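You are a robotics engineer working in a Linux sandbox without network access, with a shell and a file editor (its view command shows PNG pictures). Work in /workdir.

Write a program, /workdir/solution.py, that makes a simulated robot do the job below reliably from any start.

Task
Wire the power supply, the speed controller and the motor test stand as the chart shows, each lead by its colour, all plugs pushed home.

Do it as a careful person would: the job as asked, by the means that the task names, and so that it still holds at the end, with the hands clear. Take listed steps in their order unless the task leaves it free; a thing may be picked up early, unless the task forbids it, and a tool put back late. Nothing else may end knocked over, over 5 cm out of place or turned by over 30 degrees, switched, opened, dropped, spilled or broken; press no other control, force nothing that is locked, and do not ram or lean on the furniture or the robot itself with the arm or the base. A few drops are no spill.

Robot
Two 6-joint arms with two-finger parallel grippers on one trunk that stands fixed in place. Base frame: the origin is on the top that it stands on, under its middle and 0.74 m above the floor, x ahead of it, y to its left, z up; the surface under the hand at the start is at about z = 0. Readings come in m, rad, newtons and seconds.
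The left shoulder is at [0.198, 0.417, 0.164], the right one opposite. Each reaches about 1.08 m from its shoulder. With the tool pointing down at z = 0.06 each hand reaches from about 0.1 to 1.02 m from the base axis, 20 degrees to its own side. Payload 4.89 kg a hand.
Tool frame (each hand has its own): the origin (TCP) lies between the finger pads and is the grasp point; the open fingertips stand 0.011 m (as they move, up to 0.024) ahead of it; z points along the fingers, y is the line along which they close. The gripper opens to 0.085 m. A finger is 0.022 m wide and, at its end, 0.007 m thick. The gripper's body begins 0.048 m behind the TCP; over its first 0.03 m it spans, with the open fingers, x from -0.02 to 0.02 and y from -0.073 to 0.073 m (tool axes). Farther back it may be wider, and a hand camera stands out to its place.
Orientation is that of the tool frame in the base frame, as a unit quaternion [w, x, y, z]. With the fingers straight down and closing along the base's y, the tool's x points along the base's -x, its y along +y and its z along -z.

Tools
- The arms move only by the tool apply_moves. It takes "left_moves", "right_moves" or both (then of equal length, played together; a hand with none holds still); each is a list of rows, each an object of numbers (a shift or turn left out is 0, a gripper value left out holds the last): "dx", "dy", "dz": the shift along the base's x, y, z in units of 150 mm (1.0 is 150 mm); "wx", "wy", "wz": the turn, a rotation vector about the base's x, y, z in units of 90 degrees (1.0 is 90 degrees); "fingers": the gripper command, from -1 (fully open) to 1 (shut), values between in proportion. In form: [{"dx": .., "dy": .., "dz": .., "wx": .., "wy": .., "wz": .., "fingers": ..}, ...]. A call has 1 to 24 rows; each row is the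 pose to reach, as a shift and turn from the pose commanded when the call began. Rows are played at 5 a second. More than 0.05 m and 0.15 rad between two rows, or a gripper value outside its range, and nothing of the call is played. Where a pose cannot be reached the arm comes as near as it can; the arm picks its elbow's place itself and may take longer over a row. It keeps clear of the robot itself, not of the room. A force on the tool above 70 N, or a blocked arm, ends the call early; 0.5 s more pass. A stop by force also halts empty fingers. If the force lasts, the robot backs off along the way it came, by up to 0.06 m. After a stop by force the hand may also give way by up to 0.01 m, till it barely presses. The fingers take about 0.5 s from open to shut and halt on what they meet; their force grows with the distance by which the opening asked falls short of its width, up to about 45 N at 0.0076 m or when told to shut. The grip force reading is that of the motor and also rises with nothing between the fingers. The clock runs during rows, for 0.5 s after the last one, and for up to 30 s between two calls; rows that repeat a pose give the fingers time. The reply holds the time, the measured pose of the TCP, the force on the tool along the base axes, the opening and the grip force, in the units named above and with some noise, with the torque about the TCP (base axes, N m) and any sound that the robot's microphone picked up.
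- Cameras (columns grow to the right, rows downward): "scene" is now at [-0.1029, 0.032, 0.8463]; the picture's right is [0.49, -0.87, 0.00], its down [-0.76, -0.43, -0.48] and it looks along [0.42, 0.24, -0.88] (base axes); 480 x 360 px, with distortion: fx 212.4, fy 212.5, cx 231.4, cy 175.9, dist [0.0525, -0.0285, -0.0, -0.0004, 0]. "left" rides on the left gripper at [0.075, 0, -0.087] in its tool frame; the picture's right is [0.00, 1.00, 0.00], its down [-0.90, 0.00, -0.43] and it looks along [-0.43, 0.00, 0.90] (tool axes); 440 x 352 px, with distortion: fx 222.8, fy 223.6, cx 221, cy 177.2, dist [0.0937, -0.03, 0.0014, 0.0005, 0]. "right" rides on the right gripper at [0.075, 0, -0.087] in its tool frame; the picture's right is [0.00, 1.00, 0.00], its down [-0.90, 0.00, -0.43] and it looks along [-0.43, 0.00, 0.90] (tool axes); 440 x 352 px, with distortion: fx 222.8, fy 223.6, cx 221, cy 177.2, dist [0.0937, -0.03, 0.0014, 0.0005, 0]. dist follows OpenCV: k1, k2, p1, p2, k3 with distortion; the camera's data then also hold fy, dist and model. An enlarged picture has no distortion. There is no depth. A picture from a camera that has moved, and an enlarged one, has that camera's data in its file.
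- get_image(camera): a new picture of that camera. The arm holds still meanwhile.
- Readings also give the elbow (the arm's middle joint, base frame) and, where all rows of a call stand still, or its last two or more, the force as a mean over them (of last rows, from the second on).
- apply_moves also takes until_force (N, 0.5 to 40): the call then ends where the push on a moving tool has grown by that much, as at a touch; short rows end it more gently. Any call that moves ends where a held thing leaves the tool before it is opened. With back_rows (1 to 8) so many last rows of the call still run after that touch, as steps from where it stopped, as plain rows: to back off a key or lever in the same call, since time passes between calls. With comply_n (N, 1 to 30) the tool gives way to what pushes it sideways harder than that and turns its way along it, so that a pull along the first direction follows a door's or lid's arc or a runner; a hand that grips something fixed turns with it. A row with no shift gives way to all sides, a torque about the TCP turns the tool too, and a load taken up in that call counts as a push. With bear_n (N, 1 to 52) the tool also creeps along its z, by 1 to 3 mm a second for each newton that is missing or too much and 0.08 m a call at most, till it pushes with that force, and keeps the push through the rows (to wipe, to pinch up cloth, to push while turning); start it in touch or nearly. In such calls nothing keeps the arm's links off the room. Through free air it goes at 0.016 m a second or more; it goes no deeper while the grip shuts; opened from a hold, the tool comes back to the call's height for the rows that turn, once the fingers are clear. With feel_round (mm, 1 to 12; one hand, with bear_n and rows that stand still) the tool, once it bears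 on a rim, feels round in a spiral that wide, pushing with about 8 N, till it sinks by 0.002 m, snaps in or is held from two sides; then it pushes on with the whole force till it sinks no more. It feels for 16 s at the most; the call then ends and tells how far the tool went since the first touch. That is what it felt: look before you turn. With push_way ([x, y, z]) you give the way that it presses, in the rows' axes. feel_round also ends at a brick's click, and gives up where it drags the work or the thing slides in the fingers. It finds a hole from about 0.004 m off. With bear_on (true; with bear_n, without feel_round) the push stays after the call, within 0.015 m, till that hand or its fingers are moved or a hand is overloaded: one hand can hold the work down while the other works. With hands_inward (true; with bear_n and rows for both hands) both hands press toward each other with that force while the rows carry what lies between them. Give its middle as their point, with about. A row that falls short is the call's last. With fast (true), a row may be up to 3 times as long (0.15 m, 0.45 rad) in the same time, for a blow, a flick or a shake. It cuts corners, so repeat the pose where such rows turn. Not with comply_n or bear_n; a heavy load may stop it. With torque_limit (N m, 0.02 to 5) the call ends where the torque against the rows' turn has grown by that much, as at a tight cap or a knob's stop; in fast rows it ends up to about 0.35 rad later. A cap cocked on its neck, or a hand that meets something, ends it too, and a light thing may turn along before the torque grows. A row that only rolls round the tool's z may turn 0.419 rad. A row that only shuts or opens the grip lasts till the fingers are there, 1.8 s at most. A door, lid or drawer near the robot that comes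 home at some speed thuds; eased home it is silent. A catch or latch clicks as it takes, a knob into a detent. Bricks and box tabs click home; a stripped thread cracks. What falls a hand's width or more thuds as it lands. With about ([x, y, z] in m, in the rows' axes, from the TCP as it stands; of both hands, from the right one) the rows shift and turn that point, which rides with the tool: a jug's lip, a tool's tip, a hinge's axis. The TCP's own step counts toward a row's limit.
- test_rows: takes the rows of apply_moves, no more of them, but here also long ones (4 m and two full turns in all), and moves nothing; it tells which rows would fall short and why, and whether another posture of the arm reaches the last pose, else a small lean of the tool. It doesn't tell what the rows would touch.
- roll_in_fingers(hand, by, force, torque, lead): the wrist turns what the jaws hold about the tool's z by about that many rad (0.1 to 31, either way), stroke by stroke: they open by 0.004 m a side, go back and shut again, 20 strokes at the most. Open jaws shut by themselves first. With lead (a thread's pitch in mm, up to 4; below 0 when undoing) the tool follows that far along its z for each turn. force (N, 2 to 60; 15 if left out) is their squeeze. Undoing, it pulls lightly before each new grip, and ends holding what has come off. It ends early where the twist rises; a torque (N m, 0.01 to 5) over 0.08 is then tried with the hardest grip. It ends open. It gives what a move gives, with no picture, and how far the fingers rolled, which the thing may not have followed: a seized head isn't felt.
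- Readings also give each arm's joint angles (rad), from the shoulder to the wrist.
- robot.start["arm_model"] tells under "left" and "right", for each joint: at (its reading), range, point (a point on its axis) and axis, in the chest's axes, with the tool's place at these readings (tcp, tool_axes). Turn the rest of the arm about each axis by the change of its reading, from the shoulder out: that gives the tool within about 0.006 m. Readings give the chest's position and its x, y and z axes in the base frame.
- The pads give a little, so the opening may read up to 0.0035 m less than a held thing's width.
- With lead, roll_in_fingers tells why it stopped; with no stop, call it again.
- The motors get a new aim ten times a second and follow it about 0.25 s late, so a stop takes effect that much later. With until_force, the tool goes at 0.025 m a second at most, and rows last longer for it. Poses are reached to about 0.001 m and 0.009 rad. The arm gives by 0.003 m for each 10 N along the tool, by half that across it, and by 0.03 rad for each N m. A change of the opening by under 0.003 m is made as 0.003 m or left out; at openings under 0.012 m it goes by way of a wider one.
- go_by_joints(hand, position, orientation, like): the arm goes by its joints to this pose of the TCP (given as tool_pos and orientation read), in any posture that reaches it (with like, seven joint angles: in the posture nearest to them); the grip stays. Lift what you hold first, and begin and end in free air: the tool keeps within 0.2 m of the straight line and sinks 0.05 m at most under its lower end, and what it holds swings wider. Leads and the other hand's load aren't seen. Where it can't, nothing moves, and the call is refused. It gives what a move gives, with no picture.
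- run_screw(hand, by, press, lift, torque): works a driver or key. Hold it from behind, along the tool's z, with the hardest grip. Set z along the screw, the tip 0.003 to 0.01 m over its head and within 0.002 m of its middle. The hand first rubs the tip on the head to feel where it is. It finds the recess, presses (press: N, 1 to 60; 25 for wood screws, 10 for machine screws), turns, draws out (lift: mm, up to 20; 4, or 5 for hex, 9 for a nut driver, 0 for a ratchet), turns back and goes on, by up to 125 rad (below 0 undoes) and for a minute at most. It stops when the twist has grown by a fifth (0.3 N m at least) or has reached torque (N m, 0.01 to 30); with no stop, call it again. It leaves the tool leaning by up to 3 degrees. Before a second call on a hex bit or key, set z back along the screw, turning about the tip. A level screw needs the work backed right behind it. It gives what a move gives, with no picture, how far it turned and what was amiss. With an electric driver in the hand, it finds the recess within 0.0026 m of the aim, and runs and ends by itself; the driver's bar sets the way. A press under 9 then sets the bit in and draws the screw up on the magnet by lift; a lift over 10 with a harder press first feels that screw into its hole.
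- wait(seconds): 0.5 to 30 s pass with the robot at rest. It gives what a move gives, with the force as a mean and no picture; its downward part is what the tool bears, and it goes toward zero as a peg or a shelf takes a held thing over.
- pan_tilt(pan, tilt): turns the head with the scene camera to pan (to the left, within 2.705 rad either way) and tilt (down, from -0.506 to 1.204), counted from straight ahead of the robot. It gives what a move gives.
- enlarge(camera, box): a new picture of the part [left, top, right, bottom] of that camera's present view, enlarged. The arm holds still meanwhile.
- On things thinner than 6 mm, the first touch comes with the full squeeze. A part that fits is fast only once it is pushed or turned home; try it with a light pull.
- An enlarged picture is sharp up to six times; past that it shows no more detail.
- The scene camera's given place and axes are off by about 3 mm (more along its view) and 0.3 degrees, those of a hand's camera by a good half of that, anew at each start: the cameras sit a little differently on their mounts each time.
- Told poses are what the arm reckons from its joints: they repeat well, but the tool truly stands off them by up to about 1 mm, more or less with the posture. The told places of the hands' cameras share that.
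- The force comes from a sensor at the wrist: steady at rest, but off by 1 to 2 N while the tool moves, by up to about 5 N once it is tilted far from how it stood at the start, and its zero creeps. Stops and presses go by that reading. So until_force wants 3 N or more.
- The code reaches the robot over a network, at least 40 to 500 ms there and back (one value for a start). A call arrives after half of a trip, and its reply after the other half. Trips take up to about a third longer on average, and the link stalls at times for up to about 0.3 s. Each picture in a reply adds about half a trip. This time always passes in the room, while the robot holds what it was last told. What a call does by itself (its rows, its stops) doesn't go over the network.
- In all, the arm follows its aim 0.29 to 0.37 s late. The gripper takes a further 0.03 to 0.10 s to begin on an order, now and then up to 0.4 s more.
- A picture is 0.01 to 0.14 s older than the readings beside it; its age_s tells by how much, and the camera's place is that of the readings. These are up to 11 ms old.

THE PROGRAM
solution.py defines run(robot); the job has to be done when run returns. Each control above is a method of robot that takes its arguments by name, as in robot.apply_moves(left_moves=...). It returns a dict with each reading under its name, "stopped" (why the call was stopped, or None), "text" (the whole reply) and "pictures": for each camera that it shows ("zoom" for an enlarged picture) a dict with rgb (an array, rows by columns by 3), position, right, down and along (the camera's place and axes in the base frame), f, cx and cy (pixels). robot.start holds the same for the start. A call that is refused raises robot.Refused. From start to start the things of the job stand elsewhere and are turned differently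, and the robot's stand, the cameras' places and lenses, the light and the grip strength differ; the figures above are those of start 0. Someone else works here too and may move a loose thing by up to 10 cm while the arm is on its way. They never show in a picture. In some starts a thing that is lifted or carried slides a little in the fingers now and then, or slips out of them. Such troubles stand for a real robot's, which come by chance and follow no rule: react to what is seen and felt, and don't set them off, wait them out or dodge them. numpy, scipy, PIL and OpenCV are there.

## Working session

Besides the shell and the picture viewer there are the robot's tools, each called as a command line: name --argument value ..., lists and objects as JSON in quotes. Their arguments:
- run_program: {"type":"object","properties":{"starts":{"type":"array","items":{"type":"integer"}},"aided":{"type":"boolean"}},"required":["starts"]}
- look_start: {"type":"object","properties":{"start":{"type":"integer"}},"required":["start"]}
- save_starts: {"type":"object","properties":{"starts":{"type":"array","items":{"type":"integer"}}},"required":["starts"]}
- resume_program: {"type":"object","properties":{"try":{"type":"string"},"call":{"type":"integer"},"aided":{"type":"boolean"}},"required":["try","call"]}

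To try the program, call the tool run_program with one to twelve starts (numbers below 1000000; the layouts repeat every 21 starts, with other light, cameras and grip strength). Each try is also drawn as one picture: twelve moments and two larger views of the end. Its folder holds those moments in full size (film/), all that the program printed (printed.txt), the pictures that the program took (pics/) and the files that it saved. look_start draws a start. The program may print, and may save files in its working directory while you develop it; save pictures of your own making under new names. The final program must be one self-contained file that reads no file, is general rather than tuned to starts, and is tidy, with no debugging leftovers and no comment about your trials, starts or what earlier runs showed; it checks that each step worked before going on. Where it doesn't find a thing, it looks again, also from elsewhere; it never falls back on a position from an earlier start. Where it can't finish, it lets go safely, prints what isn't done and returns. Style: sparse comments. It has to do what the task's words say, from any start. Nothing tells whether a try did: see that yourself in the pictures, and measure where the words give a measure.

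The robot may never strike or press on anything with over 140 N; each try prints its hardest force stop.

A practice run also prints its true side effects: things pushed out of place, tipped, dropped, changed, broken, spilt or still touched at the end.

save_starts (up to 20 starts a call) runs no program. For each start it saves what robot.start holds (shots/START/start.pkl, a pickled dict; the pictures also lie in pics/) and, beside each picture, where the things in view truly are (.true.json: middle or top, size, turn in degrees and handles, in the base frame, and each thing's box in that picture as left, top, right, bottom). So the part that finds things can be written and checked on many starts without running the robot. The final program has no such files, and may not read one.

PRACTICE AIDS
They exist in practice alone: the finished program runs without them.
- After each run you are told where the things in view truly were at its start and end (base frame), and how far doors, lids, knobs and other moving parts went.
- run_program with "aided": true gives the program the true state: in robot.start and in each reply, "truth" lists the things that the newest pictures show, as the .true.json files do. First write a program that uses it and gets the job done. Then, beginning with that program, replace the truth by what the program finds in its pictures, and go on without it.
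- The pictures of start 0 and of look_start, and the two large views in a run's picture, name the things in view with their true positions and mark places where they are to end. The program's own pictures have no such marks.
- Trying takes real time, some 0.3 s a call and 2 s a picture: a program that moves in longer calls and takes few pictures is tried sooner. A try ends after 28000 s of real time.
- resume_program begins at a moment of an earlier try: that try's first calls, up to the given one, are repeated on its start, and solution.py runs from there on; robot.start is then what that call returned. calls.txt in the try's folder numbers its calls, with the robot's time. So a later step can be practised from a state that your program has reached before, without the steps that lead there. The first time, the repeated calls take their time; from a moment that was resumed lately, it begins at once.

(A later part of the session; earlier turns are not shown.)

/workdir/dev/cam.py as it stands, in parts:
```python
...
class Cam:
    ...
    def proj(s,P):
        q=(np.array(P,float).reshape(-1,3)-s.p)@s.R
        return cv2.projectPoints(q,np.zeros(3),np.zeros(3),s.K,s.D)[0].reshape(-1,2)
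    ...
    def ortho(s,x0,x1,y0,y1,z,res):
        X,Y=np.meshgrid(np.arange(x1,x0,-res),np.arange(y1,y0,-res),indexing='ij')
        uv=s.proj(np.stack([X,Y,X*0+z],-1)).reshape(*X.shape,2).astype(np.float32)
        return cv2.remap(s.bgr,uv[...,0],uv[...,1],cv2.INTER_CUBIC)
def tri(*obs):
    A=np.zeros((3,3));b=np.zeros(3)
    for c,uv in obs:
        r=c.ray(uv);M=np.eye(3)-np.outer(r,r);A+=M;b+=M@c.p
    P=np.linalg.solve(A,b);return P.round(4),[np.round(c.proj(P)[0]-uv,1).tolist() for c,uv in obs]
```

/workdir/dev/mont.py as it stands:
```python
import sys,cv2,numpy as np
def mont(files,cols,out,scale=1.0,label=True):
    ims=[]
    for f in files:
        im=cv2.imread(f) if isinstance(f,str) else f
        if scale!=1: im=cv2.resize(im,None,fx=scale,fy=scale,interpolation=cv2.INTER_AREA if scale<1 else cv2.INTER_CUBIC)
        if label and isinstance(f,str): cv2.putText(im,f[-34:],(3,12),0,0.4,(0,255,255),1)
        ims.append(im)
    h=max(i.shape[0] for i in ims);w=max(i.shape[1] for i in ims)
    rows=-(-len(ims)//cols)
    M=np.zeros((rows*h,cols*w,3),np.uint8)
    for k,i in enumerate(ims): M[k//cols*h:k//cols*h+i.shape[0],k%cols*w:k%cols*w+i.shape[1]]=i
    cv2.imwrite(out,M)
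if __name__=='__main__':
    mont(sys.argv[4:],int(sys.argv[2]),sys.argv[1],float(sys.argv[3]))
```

```bash
cd /workdir; ls runs; cat runs/008*/printed.txt | cut -c1-170
```

```text
002_start1
004_start1
005_start1
006_start1
007_start1
008_start0
008_start10
008_start11
008_start12
008_start14
008_start19
008_start2
008_start3
008_start4
008_start5
008_start7
008_start8
right t=4.5 real 9.2 at [ 0.3495 -0.3596  0.62  ] err [-0.5  0.4  0. ] [ 0.34 -0.11  0.  ] F [-0.2, 0.1, 0.0] w 0.0851 0.0 j -0.271 -0.271
left t=8.4 real 13.5 at [0.4003 0.3002 0.4126] err [-0.4  0.2  0. ] [ 0.21 -0.08 -0.15] F [-0.4, 1.0, 1.4] w 0.0851 0.1 j -0.031 -0.031
ctrl [0.26845794 0.43829314 0.04      ]
left t=11.0 real 8.5 at [0.3499 0.2704 0.4143] err [-0.3  0.4  0.4] [-0.11 -0.04 -0.02] F [-0.2, -0.2, -0.7] w 0.0851 0.0 j 0.072 0.068
left t=14.8 real 12.3 at [0.4367 0.726  0.3324] err [-0.2  0.5 -0.2] [-0.08  0.05 -0.11] F [-0.2, 1.2, 1.7] w 0.0851 0.0 j -0.885 -0.426
left t=18.7 real 7.7 at [0.4402 0.438  0.3323] err [-0.5 -0.3 -0.3] [-0.02 -0.19 -0.11] F [0.1, 1.4, 1.1] w 0.0851 0.2 j -0.332 -0.316
left t=23.5 real 7.2 at [0.4366 0.1215 0.3324] err [-0.3  0.4 -0.2] [ 0.37 -0.02 -0.17] F [-0.2, 1.7, 1.0] w 0.0851 0.0 j 0.398 -0.037
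right t=4.4 real 7.8 at [ 0.3495 -0.3596  0.6196] err [-0.5  0.4 -0.4] [ 0.34 -0.11 -0.  ] F [-0.1, 0.7, -0.5] w 0.0852 0.0 j -0.269 -0.271
left t=6.4 real 5.8 at [0.3999 0.2998 0.4129] err [-0.8 -0.2  0.3] [-0.04  0.04 -0.23] F [0.4, 0.9, -0.6] w 0.0852 0.0 j -0.031 -0.033
ctrl [0.26043638 0.29677564 0.04      ]
left t=8.9 real 5.8 at [0.3504 0.2703 0.4145] err [0.2 0.3 0.6] [-0.11  0.08 -0.02] F [0.7, -0.8, 0.9] w 0.0852 0.0 j 0.072 0.068
left t=11.8 real 6.1 at [0.4365 0.5841 0.3326] err [-0.4  0.1  0. ] [ 0.06 -0.06 -0.15] F [0.0, 0.0, -0.6] w 0.0852 0.0 j -0.689 -0.241
left t=15.3 real 5.5 at [0.44   0.2963 0.3325] err [-0.7 -0.5 -0.1] [0.13 0.04 0.09] F [-0.3, 0.9, -0.3] w 0.0852 0.0 j -0.023 -0.019
left t=19.7 real 6.2 at [ 0.4369 -0.021   0.3323] err [-0.  -0.6 -0.3] [-0.15  0.21 -0.07] F [0.0, 0.9, -0.7] w 0.0852 0.1 j 0.606 0.157
right t=4.6 real 10.0 at [ 0.3497 -0.3595  0.6198] err [-0.3  0.5 -0.2] [ 0.23 -0.11  0.  ] F [0.0, -0.2, 0.2] w 0.0852 0.0 j -0.267 -0.269
left t=6.6 real 5.3 at [0.4004 0.2996 0.4121] err [-0.3 -0.4 -0.5] [0.13 0.15 0.09] F [0.3, 1.1, 0.5] w 0.0852 0.1 j -0.033 -0.026
ctrl [0.26434501 0.16161854 0.04      ]
left t=9.5 real 8.7 at [0.3501 0.2698 0.414 ] err [-0.1 -0.2  0.1] [-0.04 -0.04  0.23] F [0.2, 0.4, 0.0] w 0.0852 0.1 j 0.079 0.077
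left t=13.1 real 9.5 at [0.4363 0.449  0.3318] err [-0.6  0.2 -0.8] [-0.05  0.17  0.22] F [0.1, 0.0, 0.1] w 0.0852 0.0 j -0.44 0.0
left t=17.8 real 7.1 at [0.4407 0.1609 0.3322] err [-0.  -0.7 -0.4] [-0.13  0.17 -0.09] F [0.2, 0.7, 0.3] w 0.0852 0.2 j 0.253 0.237
left t=23.8 real 6.7 at [ 0.4367 -0.1557  0.3324] err [-0.2 -0.1 -0.2] [ 0.17  0.03 -0.02] F [0.0, 0.9, 0.4] w 0.0852 0.0 j 0.756 0.302
right t=4.4 real 7.3 at [ 0.3496 -0.3593  0.62  ] err [-0.4  0.7  0. ] [ 0.23 -0.23  0.  ] F [0.8, 0.3, -0.3] w 0.0851 0.1 j -0.267 -0.267
left t=6.6 real 6.4 at [0.4002 0.3005 0.4129] err [-0.5  0.5  0.3] [-0.13 -0.08 -0.09] F [0.5, 1.1, 0.7] w 0.0851 0.1 j -0.035 -0.035
ctrl [0.24474695 0.05746927 0.04      ]
left t=9.3 real 8.5 at [0.3502 0.2699 0.4145] err [-0.  -0.1  0.6] [ 0.09 -0.04  0.13] F [-0.7, -0.6, 0.2] w 0.0851 0.0 j 0.079 0.075
left t=12.6 real 9.1 at [0.4365 0.3446 0.3326] err [-0.4 -0.1  0. ] [ 0.17 -0.04 -0.17] F [-0.1, 0.6, 0.0] w 0.0851 0.1 j -0.209 0.213
left t=16.9 real 7.6 at [0.4402 0.0576 0.3325] err [-0.5  0.1 -0.1] [-0.02  0.04 -0.11] F [-1.1, 0.8, 0.2] w 0.0851 0.2 j 0.435 0.41
   TEXT ['left hand out of reach, approached as far as the arm can: row 7 (row 7: joint 3 at its end (1 is at the shoulder); short by 0.046 m and 0.07 rad)']
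   STOP None
left t=22.2 real 7.3 at [ 0.4364 -0.2133  0.332 ] err [-0.5 46.4 -0.6] [-0.33 -0.24  3.51] F [-0.7, 0.9, 0.8] w 0.0851 0.1 j 0.805 0.405
right t=4.2 real 8.0 at [ 0.3494 -0.3595  0.6203] err [-0.6  0.5  0.3] [ 0.34 -0.11  0.  ] F [-0.5, -0.7, -0.6] w 0.0853 0.0 j -0.269 -0.269
left t=7.8 real 10.8 at [0.3999 0.3004 0.4127] err [-0.8  0.4  0.1] [ 0.21 -0.08 -0.15] F [1.1, -0.7, 0.0] w 0.0853 0.1 j -0.031 -0.031
ctrl [0.26721605 0.4020559  0.04      ]
left t=10.2 real 8.1 at [0.3503 0.2697 0.414 ] err [ 0.1 -0.3  0.1] [-0.09 -0.04 -0.13] F [-0.8, 0.1, -0.1] w 0.0853 0.1 j 0.073 0.066
left t=13.6 real 8.3 at [0.437  0.6898 0.3316] err [ 0.1  0.5 -1. ] [-0.12  0.13 -0.25] F [1.6, -0.5, -0.8] w 0.0853 0.0 j -0.84 -0.384
left t=17.0 real 6.1 at [0.4399 0.4027 0.3323] err [-0.8  0.6 -0.3] [ 0.15 -0.08  0.21] F [1.4, -0.4, 0.1] w 0.0853 0.0 j -0.255 -0.237
left t=21.3 real 6.9 at [0.437  0.0849 0.3329] err [0.1 0.1 0.3] [0.09 0.16 0.  ] F [0.7, -0.1, -1.0] w 0.0853 0.0 j 0.456 0.017
right t=4.6 real 8.2 at [ 0.3491 -0.3596  0.6195] err [-0.9  0.4 -0.5] [ 0.23 -0.11  0.  ] F [0.4, 0.5, -0.4] w 0.0851 0.0 j -0.269 -0.269
left t=8.4 real 13.6 at [0.4005 0.2999 0.4128] err [-0.2 -0.1  0.2] [0.13 0.04 0.09] F [0.4, 0.6, -0.6] w 0.0851 0.1 j -0.033 -0.03
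ctrl [0.26878016 0.3496454  0.04      ]
left t=11.2 real 9.2 at [0.3498 0.2701 0.4143] err [-0.4  0.1  0.4] [-0.25 -0.04  0.07] F [-0.5, -0.4, 0.5] w 0.0851 0.0 j 0.072 0.072
left t=15.1 real 11.8 at [0.4366 0.6373 0.3319] err [-0.3  0.4 -0.7] [-0.28  0.    0.04] F [0.8, 0.2, -0.6] w 0.0851 0.1 j -0.773 -0.319
left t=19.7 real 8.4 at [0.4407 0.35   0.3323] err [-0.   0.4 -0.3] [-0.25  0.15 -0.07] F [0.6, 0.8, -0.6] w 0.0851 0.0 j -0.141 -0.134
left t=25.5 real 8.2 at [0.4369 0.0324 0.3326] err [-0. -0.  0.] [-0.01  0.16  0.16] F [0.5, 0.6, -0.3] w 0.0851 0.1 j 0.532 0.093
right t=4.5 real 10.1 at [ 0.3497 -0.3601  0.6194] err [-0.3 -0.1 -0.6] [ 0.23 -0.11  0.  ] F [0.5, 0.7, 0.4] w 0.0851 0.0 j -0.271 -0.271
left t=8.0 real 10.8 at [0.4005 0.2994 0.4124] err [-0.2 -0.6 -0.2] [ 0.04 -0.08  0.23] F [-0.4, -0.2, -0.8] w 0.0851 0.1 j -0.031 -0.028
ctrl [0.26915003 0.29732725 0.04      ]
left t=10.7 real 8.2 at [0.35   0.2701 0.4139] err [-0.2  0.1  0. ] [ 0.02 -0.04 -0.11] F [0.6, -0.4, 0.9] w 0.0851 0.0 j 0.075 0.07
left t=14.1 real 7.7 at [0.4368 0.5846 0.3325] err [-0.1  0.1 -0.1] [0.07 0.08 0.09] F [-0.6, -0.5, -0.8] w 0.0851 0.0 j -0.689 -0.237
left t=18.4 real 6.8 at [0.4409 0.2967 0.3326] err [ 0.2 -0.6  0. ] [-0.04  0.04 -0.23] F [-0.2, -0.1, -1.2] w 0.0851 0.0 j -0.023 -0.024
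left t=23.6 real 6.9 at [ 0.4361 -0.0202  0.3325] err [-0.8 -0.3 -0.1] [-0.15  0.21 -0.07] F [-0.1, 0.5, -1.1] w 0.0851 0.1 j 0.604 0.155
right t=4.5 real 11.0 at [ 0.3494 -0.3596  0.6198] err [-0.6  0.4 -0.2] [ 0.34 -0.11  0.  ] F [-1.0, 0.6, 0.1] w 0.0853 0.1 j -0.269 -0.269
left t=7.8 real 10.4 at [0.4001 0.2995 0.413 ] err [-0.6 -0.5  0.4] [0.02 0.15 0.11] F [1.3, 0.2, -1.0] w 0.0853 0.0 j -0.033 -0.03
ctrl [0.26684424 0.32969603 0.04      ]
left t=10.1 real 6.5 at [0.3505 0.2697 0.4144] err [ 0.3 -0.3  0.5] [-0.06 -0.04  0.34] F [-0.2, -0.2, -0.2] w 0.0853 0.1 j 0.079 0.079
left t=12.9 real 9.0 at [0.437  0.6175 0.333 ] err [0.1 0.6 0.4] [0.09 0.08 0.2 ] F [1.1, -0.1, -0.9] w 0.0853 0.0 j -0.742 -0.284
left t=15.7 real 7.1 at [0.4403 0.3295 0.3327] err [-0.4 -0.2  0.1] [-0.09 -0.19  0.13] F [1.1, -0.6, -0.9] w 0.0853 0.0 j -0.096 -0.089
left t=19.1 real 8.4 at [0.4365 0.0122 0.332 ] err [-0.4 -0.3 -0.6] [0.11 0.16 0.11] F [1.0, -0.5, -1.5] w 0.0853 0.0 j 0.562 0.122
right t=4.6 real 8.3 at [ 0.3499 -0.3601  0.62  ] err [-0.1 -0.1  0. ] [ 0.23 -0.11  0.  ] F [-0.2, 0.2, -0.2] w 0.0852 0.1 j -0.269 -0.271
left t=8.6 real 13.1 at [0.4003 0.3001 0.4126] err [-0.4  0.1  0. ] [0.13 0.04 0.09] F [-1.0, -1.5, 0.6] w 0.0852 0.0 j -0.033 -0.028
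ctrl [0.26618195 0.48414896 0.04      ]
left t=11.5 real 6.7 at [0.3499 0.2703 0.4139] err [-0.3  0.3  0. ] [-0.13 -0.28  0.09] F [0.8, 1.7, -1.1] w 0.0852 0.1 j 0.073 0.073
left t=16.1 real 9.5 at [0.4371 0.7713 0.3325] err [ 0.2 -0.1 -0.1] [-0.2  -0.12 -0.33] F [-0.6, -0.9, 0.9] w 0.0852 0.0 j -0.935 -0.48
left t=21.1 real 6.9 at [0.441  0.484  0.3326] err [ 0.3 -0.1  0. ] [ 0.02 -0.3   0.11] F [-0.1, -0.5, 0.7] w 0.0852 0.0 j -0.429 -0.405
left t=27.7 real 6.5 at [0.4368 0.1668 0.3322] err [-0.1 -0.1 -0.4] [-0.05  0.07  0.02] F [-0.4, 0.0, 0.0] w 0.0852 0.1 j 0.314 -0.115
right t=4.3 real 8.4 at [ 0.3497 -0.3603  0.62  ] err [-0.3 -0.3  0. ] [ 0.34 -0.11  0.  ] F [0.6, 0.1, -1.3] w 0.0853 0.2 j -0.272 -0.272
left t=8.0 real 9.9 at [0.4005 0.3002 0.4126] err [-0.2  0.2  0. ] [ 0.32 -0.19 -0.17] F [-0.5, 0.0, 0.4] w 0.0853 0.1 j -0.03 -0.03
ctrl [0.2654709  0.35910243 0.04      ]
left t=10.5 real 5.6 at [0.3501 0.2701 0.4141] err [-0.1  0.1  0.2] [-0.23 -0.15 -0.04] F [0.0, 0.2, 0.1] w 0.0853 0.0 j 0.072 0.066
left t=14.0 real 7.0 at [0.4366 0.647  0.3322] err [-0.3  0.7 -0.4] [-0.04 -0.06  0.01] F [-0.9, -0.1, 0.1] w 0.0853 0.0 j -0.785 -0.33
left t=17.9 real 5.0 at [0.4407 0.359  0.3322] err [-0.  -0.1 -0.4] [0.   0.04 0.  ] F [-0.9, 0.9, 0.8] w 0.0853 0.0 j -0.159 -0.15
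left t=22.6 real 4.8 at [0.4364 0.0418 0.3328] err [-0.5 -0.1  0.2] [-0.06 -0.06  0.15] F [-0.8, 1.1, 1.0] w 0.0853 0.0 j 0.52 0.082
right t=4.3 real 8.2 at [ 0.3492 -0.3594  0.6197] err [-0.8  0.6 -0.3] [0.11 0.   0.  ] F [-0.3, -0.3, -0.3] w 0.0853 0.1 j -0.265 -0.267
left t=6.8 real 6.3 at [0.4005 0.3001 0.4121] err [-0.2  0.1 -0.5] [ 0.07 -0.3  -0.25] F [-0.3, 0.9, -0.6] w 0.0853 0.1 j -0.031 -0.033
ctrl [0.26112118 0.16909186 0.04      ]
left t=8.9 real 5.6 at [0.3501 0.2702 0.4144] err [-0.1  0.2  0.5] [ 0.13 -0.04 -0.09] F [0.1, -0.5, 0.2] w 0.0853 0.1 j 0.075 0.068
left t=11.4 real 5.8 at [0.4368 0.4564 0.3327] err [-0.1  0.1  0.1] [ 0.09 -0.03  0.1 ] F [0.6, 0.4, -1.3] w 0.0853 0.0 j -0.454 -0.016
left t=13.9 real 5.1 at [0.4407 0.169  0.332 ] err [-0.  -0.1 -0.6] [0.13 0.04 0.09] F [0.2, 0.8, -0.9] w 0.0853 0.1 j 0.239 0.227
left t=16.9 real 5.3 at [ 0.4366 -0.1478  0.3322] err [-0.3  0.3 -0.4] [-0.19 -0.15  0.16] F [-0.3, 0.4, -1.2] w 0.0853 0.0 j 0.749 0.297
right t=3.9 real 7.6 at [ 0.3497 -0.3596  0.6195] err [-0.3  0.4 -0.5] [ 0.11 -0.23  0.  ] F [-0.2, -0.2, -0.8] w 0.0853 0.1 j -0.267 -0.267
left t=5.7 real 4.7 at [0.4007 0.2997 0.413 ] err [-0.  -0.3  0.4] [ 0.02 -0.19  0.11] F [-0.7, 0.1, -0.7] w 0.0853 0.1 j -0.033 -0.03
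ctrl [0.22816118 0.03150614 0.04      ]
left t=8.1 real 5.7 at [0.3504 0.27   0.4138] err [ 0.2  0.  -0.1] [-0.13 -0.15  0.09] F [1.3, 0.0, -0.4] w 0.0853 0.1 j 0.075 0.072
left t=10.8 real 6.0 at [0.437  0.3183 0.3322] err [ 0.1 -0.4 -0.4] [-0.15 -0.08  0.02] F [-1.3, 0.3, -0.2] w 0.0853 0.0 j -0.154 0.267
left t=13.7 real 5.4 at [0.4402 0.0314 0.3323] err [-0.5 -0.1 -0.3] [ 0.09 -0.08 -0.13] F [-0.8, 0.9, -0.4] w 0.0853 0.0 j 0.476 0.449
   TEXT ['left hand out of reach, approached as far as the arm can: row 6 (row 6: joint 3 at its end (1 is at the shoulder); short by 0.024 m and 0.035 rad)']
   STOP None
left t=16.8 real 4.8 at [ 0.4363 -0.2166  0.331 ] err [-0.6 69.1 -1.6] [-0.19 -0.44  5.25] F [-0.5, 1.0, -0.2] w 0.0853 0.1 j 0.805 0.438
```

```bash
cd /workdir; ls runs/008_start4/pics/*.png | xargs -n1 basename | tr '\n' ' '; python3 dev/mont.py dev/m1.png 4 1 $(ls runs/008_start4/pics/*.png | sed -n '4,15p')
```

```text
000_left.png 000_right.png 000_scene.png 005_left.png 007_left.png 008_zoom.png 011_left.png 012_zoom.png 013_zoom.png 014_zoom.png 015_zoom.png 018_left.png 019_zoom.png 020_zoom.png 021_zoom.png 022_zoom.png 023_zoom.png 024_zoom.png 027_left.png 028_zoom.png 029_zoom.png 030_zoom.png 031_zoom.png 
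```

View /workdir/dev/m1.png

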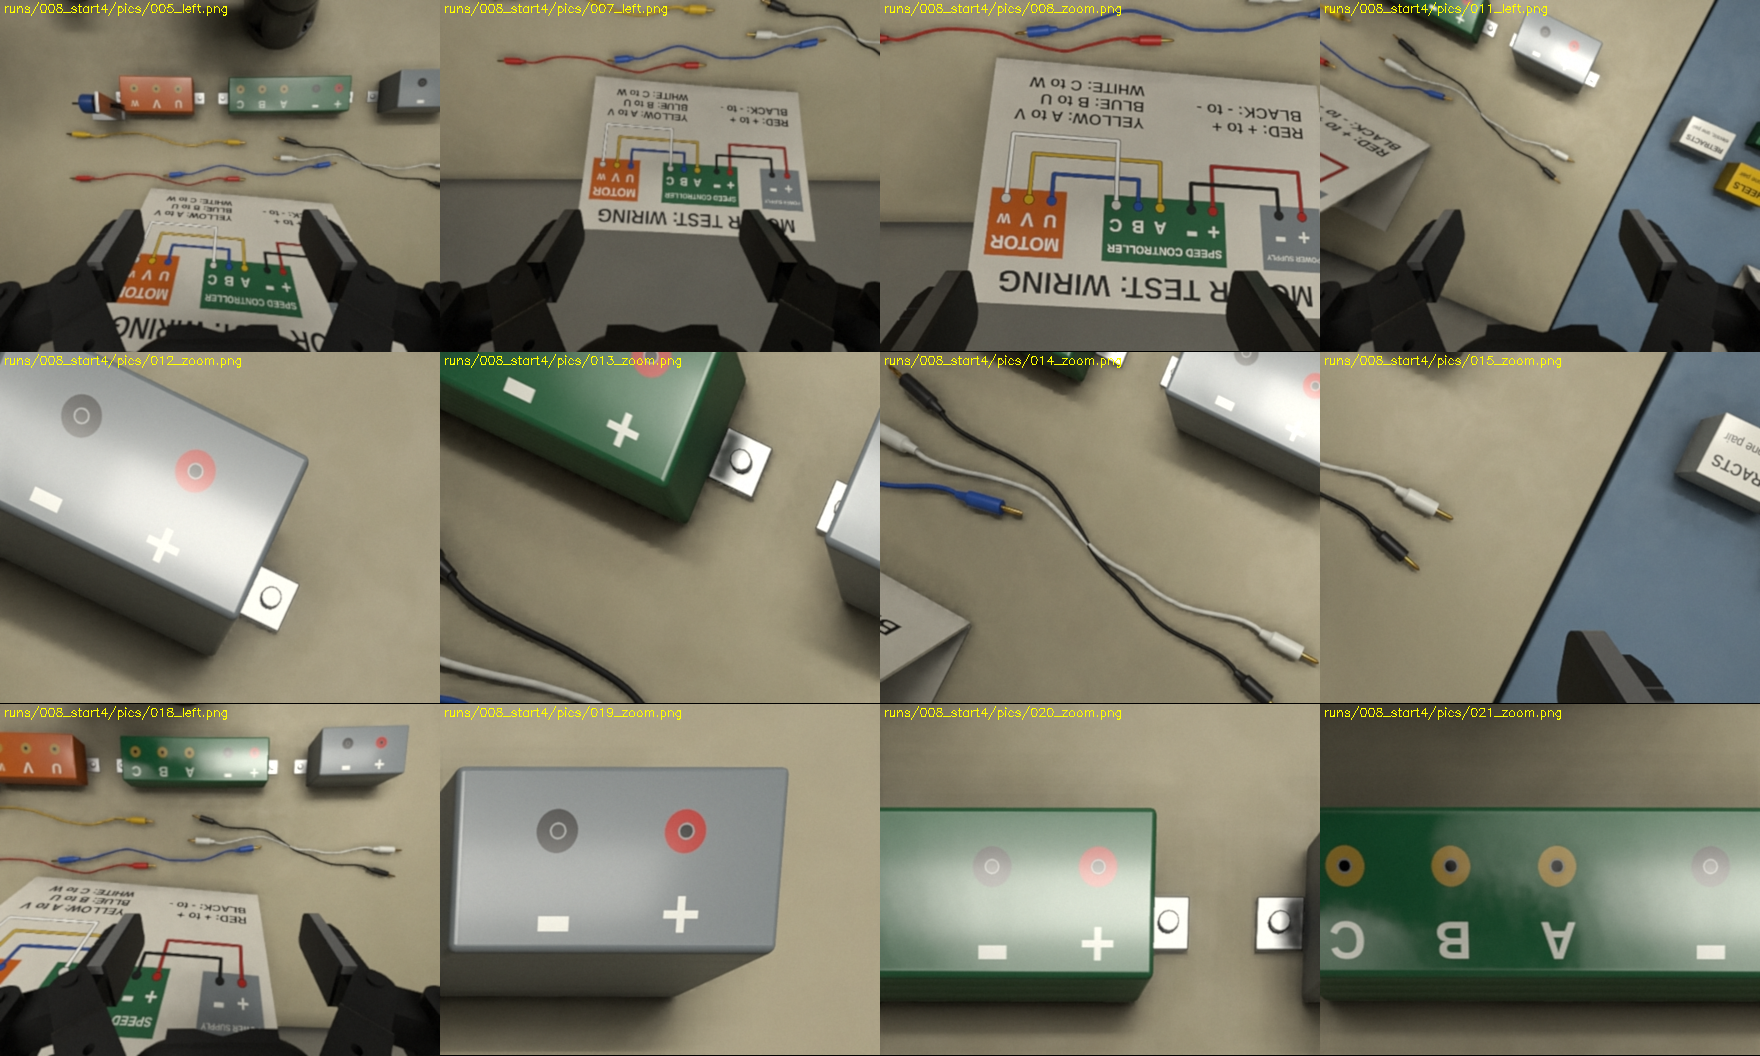

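```bash
cd /workdir/dev; cat > geo.py <<'E'
from cam import *
import glob,re
from scipy.optimize import least_squares
OFF=np.array([.290,.240,.100,.056,-.012,-.056,-.100,-.230,-.274,-.318]);Z=np.array([.06,.06]+[.04]*8)
def ring(c,P,reach):
    res=.0003;h=reach+.011
    im=c.ortho(P[0]-h,P[0]+h,P[1]-h,P[1]+h,P[2],res).astype(np.float32)
    g=np.arange(-34,35)*res;r=np.hypot(*np.meshgrid(g,g));d=(r-.008)/.0005
    k=-d*np.exp(-d*d/2)/np.maximum(r,.001);k/=np.abs(k).sum()
    s=np.linalg.norm(cv2.filter2D(im,-1,k),axis=2)[34:-34,34:-34]
    i,j=np.unravel_index(s.argmax(),s.shape)
    if min(i,j)<1 or max(i,j)>len(s)-2:return None,0
    di=(s[i+1,j]-s[i-1,j])/(4*s[i,j]-2*s[i+1,j]-2*s[i-1,j]);dj=(s[i,j+1]-s[i,j-1])/(4*s[i,j]-2*s[i,j+1]-2*s[i,j-1])
    return np.array([P[0]+h-(i+di+34)*res,P[1]+h-(j+dj+34)*res,P[2]]),s[i,j]
np.set_printoptions(linewidth=200,precision=1,suppress=True)
for D in sorted(glob.glob('../runs/008_*')):
    cs=[Cam(f) for f in sorted(glob.glob(D+'/pics/*.png'))[3:]]
    c=cs[0];im=c.ortho(.1,.4,-.4,.9,.04,.002).astype(np.float32)
    g=np.clip((im[...,1]-im[...,2])/15,-1,1)*0+((im[...,1]-im[...,2])>6);o=((im[...,2]-im[...,1])>35)*1.
    s=cv2.blur(np.float32(g),(123,34))+np.roll(cv2.blur(np.float32(o),(74,34)),-137,1)
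    i,j=np.unravel_index(s.argmax(),s.shape);x0=.4-i*.002-.011;y0=.9-j*.002
    obs=[]
    for k in range(10):
        for c in cs:
            if not 800<c.K[0,0]:continue
            P=np.array([x0,y0+OFF[k],Z[k]]);uv=c.proj(P)[0]
            if not(25<uv[0]<415 and 25<uv[1]<327):continue
            Q,sc=ring(c,P,.012)
            if sc>3:obs.append((k,c,Q,sc))
    out=np.full((10,3),np.nan)
    for k in range(10):
        o=[(c,c.proj(Q)[0]) for kk,c,Q,sc in obs if kk==k]
        if len(o)>1 and np.ptp([c.p[1] for c,_ in o])>.1:out[k]=tri(*o)[0]
    M=np.array([np.mean([Q for kk,c,Q,sc in obs if kk==k],0) if any(kk==k for kk,*_ in obs) else [np.nan]*3 for k in range(10)])
    print(D[-7:],'%.3f'%y0,'x',M[:,0]*1000,'dy',(M[:,1]-y0-OFF-np.nanmean(M[:,1]-y0-OFF))*1000,'z',out[[0,1,2,3,4,7],2]*1000,'min %.0f'%min(o[3] for o in obs))
E
python3 geo.py 2>/dev/null
```

```text
_start0 0.438 x [226.8 226.8 228.7   nan 228.2 228.3 228.2 227.6 227.6 227.5] dy [ 0.6  0.3  0.1  nan  1.7  0.8  0.1 -0.3 -1.2 -2.1] z [60.7 60.9 37.4  nan  nan 38. ] min 8
start10 0.292 x [222.4 222.4 223.7 224.2 224.2 224.2 224.1 217.4 224.5 217.3] dy [-0.6 -0.9 -0.7 -2.3  1.1  0.3 -0.4  6.7 -1.2 -2.1] z [62.7 62.7  nan  nan  nan 58.1] min 7
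start11 0.242 x [  nan 228.9 230.2 232.9 230.2 230.1 233.6 236.7 231.5 229.3] dy [ nan -0.5 -0.9  4.8  0.7  0.5 -2.7 -9.9  8.8 -0.7] z [ nan  nan 31.9 49.   nan  nan] min 7
start12 0.164 x [  nan   nan 232.2   nan 218.2 216.1 213.  227.3   nan   nan] dy [  nan   nan   1.9   nan -14.5   2.7   3.8   6.2   nan   nan] z [ nan  nan 41.1  nan 46.7  nan] min 4
start14 0.438 x [227.9 227.6 236.1 215.8 229.6 229.7 229.8 234.8 229.7 222.8] dy [-1.9 -2.2  3.4 -6.5 -0.2 -0.6 -0.8  5.3 -1.4  4.8] z [ nan 58.4  nan 23.8  nan 49.8] min 9
start19 0.388 x [224.5 225.  235.8 219.5 227.  227.  227.  229.8 226.8 219.7] dy [-1.  -1.3  0.6  1.3 -0.5 -1.2 -1.8  4.  -3.2  3. ] z [ nan 60.3  nan 48.9  nan 52.9] min 7
_start2 0.336 x [225.8 225.3 231.6 227.  226.6 226.5 226.5 229.5 225.9 225.9] dy [-0.3 -0.6  0.9 -1.3  0.9  0.3 -0.4  4.5 -1.6 -2.4] z [ nan 59.2 41.7 36.6  nan 51.4] min 5
_start3 0.390 x [  nan 222.7   nan 224.1 224.3 224.3 224.3   nan 224.5 224.5] dy [ nan -0.1  nan -1.2  1.5  0.8  0.3  nan -0.4 -1. ] z [ nan 62.3  nan 37.8  nan  nan] min 4
_start4 0.440 x [224.4 224.4 226.1 212.  226.2 226.2 226.3 226.3 226.3   nan] dy [-0.2 -0.1 -0.2 -8.   3.1  2.5 -0.9  2.2  1.6  nan] z [60.6 60.6  nan  nan  nan 35.5] min 7
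_start5 0.442 x [  nan 225.8 231.4 237.1 228.7 228.6 228.5   nan 232.7 228.5] dy [ nan  0.5 -5.9  2.6  1.2  0.3 -0.3  nan  4.2 -2.6] z [ nan  nan 53.1  nan  nan  nan] min 8
_start7 0.242 x [  nan 223.7 227.6 225.1 225.8 225.7 225.7   nan 225.7 225.7] dy [ nan  0.3 -1.3  0.2  1.6  0.9  0.3  nan -0.7 -1.4] z [ nan 61.  34.5  nan  nan  nan] min 6
```

```bash
cd /workdir/dev; cat > col.py <<'E'
from cam import *
import glob,pickle
from mont import mont
def truth(k):
    T={}
    for s in (k,k+21):
      for f in glob.glob(f'../shots/{s}/pics/*.true.json'):
        for t in json.load(open(f))['things']:T[(t['name'],tuple(t['centre']))]=t
    out=[]
    for t in T.values():
        if 'plug' not in t['name']:continue
        c=t['name'].split()[0];L=[l for l in T.values() if l['name']==c+' test lead']
        if not L:continue
        C=np.array(L[0]['corners']);p=np.array(t['centre']);e=C[np.linalg.norm(C-p,axis=1).argmin()]
        a=p-e;out.append((c,p,a/np.linalg.norm(a)))
    return out
if __name__=='__main__':
  tiles={c:[] for c in('red','black','yellow','blue','white')};F={}
  for D in sorted(glob.glob('../runs/008_*')):
    k=int(D.split('start')[1]);cs=[Cam(f) for f in sorted(glob.glob(D+'/pics/*.png'))[3:]];seen=set()
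    for c in cs:
        if not 500<c.K[0,0]<600:continue
        tab=np.median(c.bgr.reshape(-1,3),0)
        for col,p,a in truth(k):
            uv=c.proj(p)[0]
            if not(40<uv[0]<400 and 40<uv[1]<312) or col in seen:continue
            seen.add(col);n=np.cross([0,0,1],a)
            A,B=np.meshgrid(np.arange(-.04,.04,.0005),np.arange(-.018,.018,.0005))
            uv=c.proj(p+A[...,None]*a+B[...,None]*n).reshape(*A.shape,2).astype(np.float32)
            t=cv2.remap(c.bgr,uv[...,0],uv[...,1],1);tiles[col].append(t)
            N=(t+4.)/(tab+4)
            for nm,m in((col,(abs(A+.004)<.01)&(abs(B)<.003)),('pin',(abs(A-.018)<.004)&(abs(B)<.001)),('side',(abs(A-.02)<.006)&(abs(B)>.006))):
                v=np.log(np.median(N[m],0));F.setdefault(nm,[]).append([v.mean(),v[2]-v[1],v[1]-v[0]])
  for k,v in F.items():print(k,np.percentile(v,[0,50,100],axis=0).T.round(2).tolist())
  mont([t for c in tiles for t in (tiles[c]+[tiles[c][0]*0]*12)[:12]],12,'m1.png')
E
python3 col.py
```

```text
blue [[-0.74, -0.48, -0.38], [-0.59, -0.5, -0.42], [-0.84, -0.79, -0.69]]
pin [[-1.34, -0.48, 0.07], [-0.02, 0.1, 0.23], [-0.02, 0.27, 0.71]]
side [[-0.32, -0.03, 0.12], [-0.02, 0.0, 0.02], [-0.03, 0.0, 0.18]]
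white [[0.08, 0.25, 0.4], [-0.06, -0.05, -0.04], [-0.13, -0.11, 0.04]]
black [[-1.48, -1.29, -0.75], [-0.06, -0.03, -0.01], [-0.16, -0.13, 0.01]]
yellow [[-0.7, -0.43, -0.26], [0.14, 0.16, 0.18], [1.01, 1.34, 1.51]]
red [[-0.95, -0.67, -0.5], [0.95, 1.05, 1.26], [-0.1, -0.05, 0.02]]
```

View /workdir/dev/m1.png

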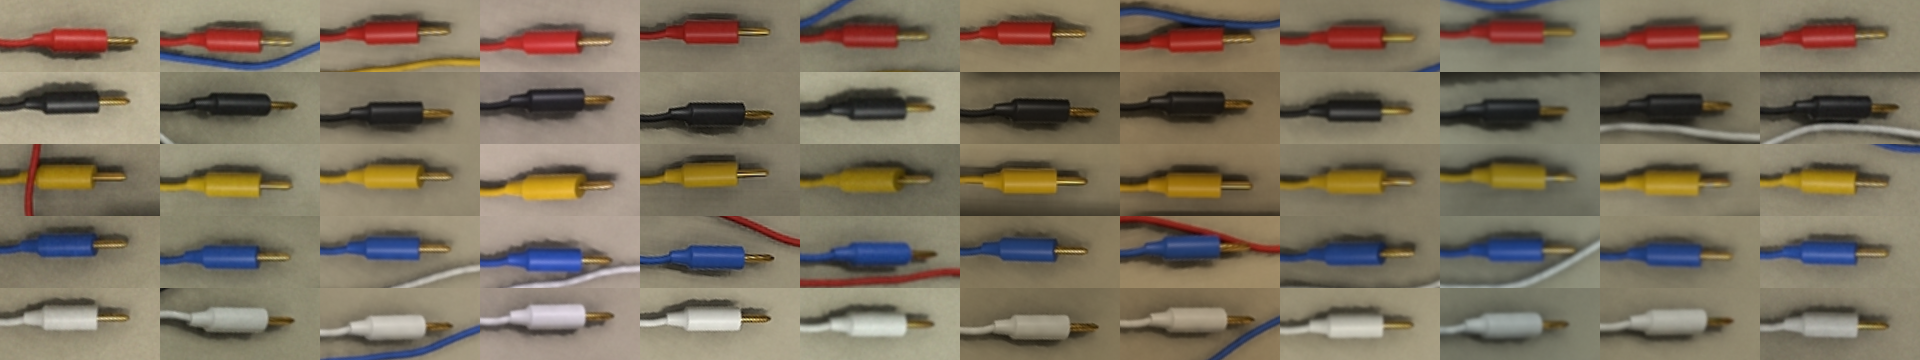

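```bash
cd /workdir/dev; cat > chart.py <<'E'
from cam import *
from mont import mont
ims=[]
for k,(x,y,yaw) in {4:(.55,.339,-95),10:(.595,.314,-82),8:(.603,.123,-85),5:(.572,.304,-103)}.items():
    import glob
    c=Cam(sorted(glob.glob(f'../runs/008_start{k}/pics/*.png'))[4])
    a=np.radians(yaw+90);ex=np.array([np.cos(a),np.sin(a),0]);ey=np.array([-np.sin(a),np.cos(a),0])
    for lean in (20,):
      up=ex*np.sin(np.radians(lean))+np.array([0,0,1])*np.cos(np.radians(lean));o=np.array([x,y,0])-ex*.0965
      U,V=np.meshgrid(np.arange(.23,-.23,-.0005),np.arange(.30,-.02,-.0005))
      uv=c.proj(o+U[...,None]*ey+V[...,None]*up).reshape(*U.shape,2).astype(np.float32)
      im=cv2.remap(c.bgr,uv[...,0],uv[...,1],2)
      for u in(.21,0,-.21):cv2.line(im,(int((.23-u)/.0005),0),(int((.23-u)/.0005),640),(255,0,255))
      for v in(0,.28):cv2.line(im,(0,int((.3-v)/.0005)),(920,int((.3-v)/.0005)),(255,0,255))
      ims.append(im)
mont(ims,2,'m1.png',.8)
E
python3 chart.py
```

```text
(no output)
```

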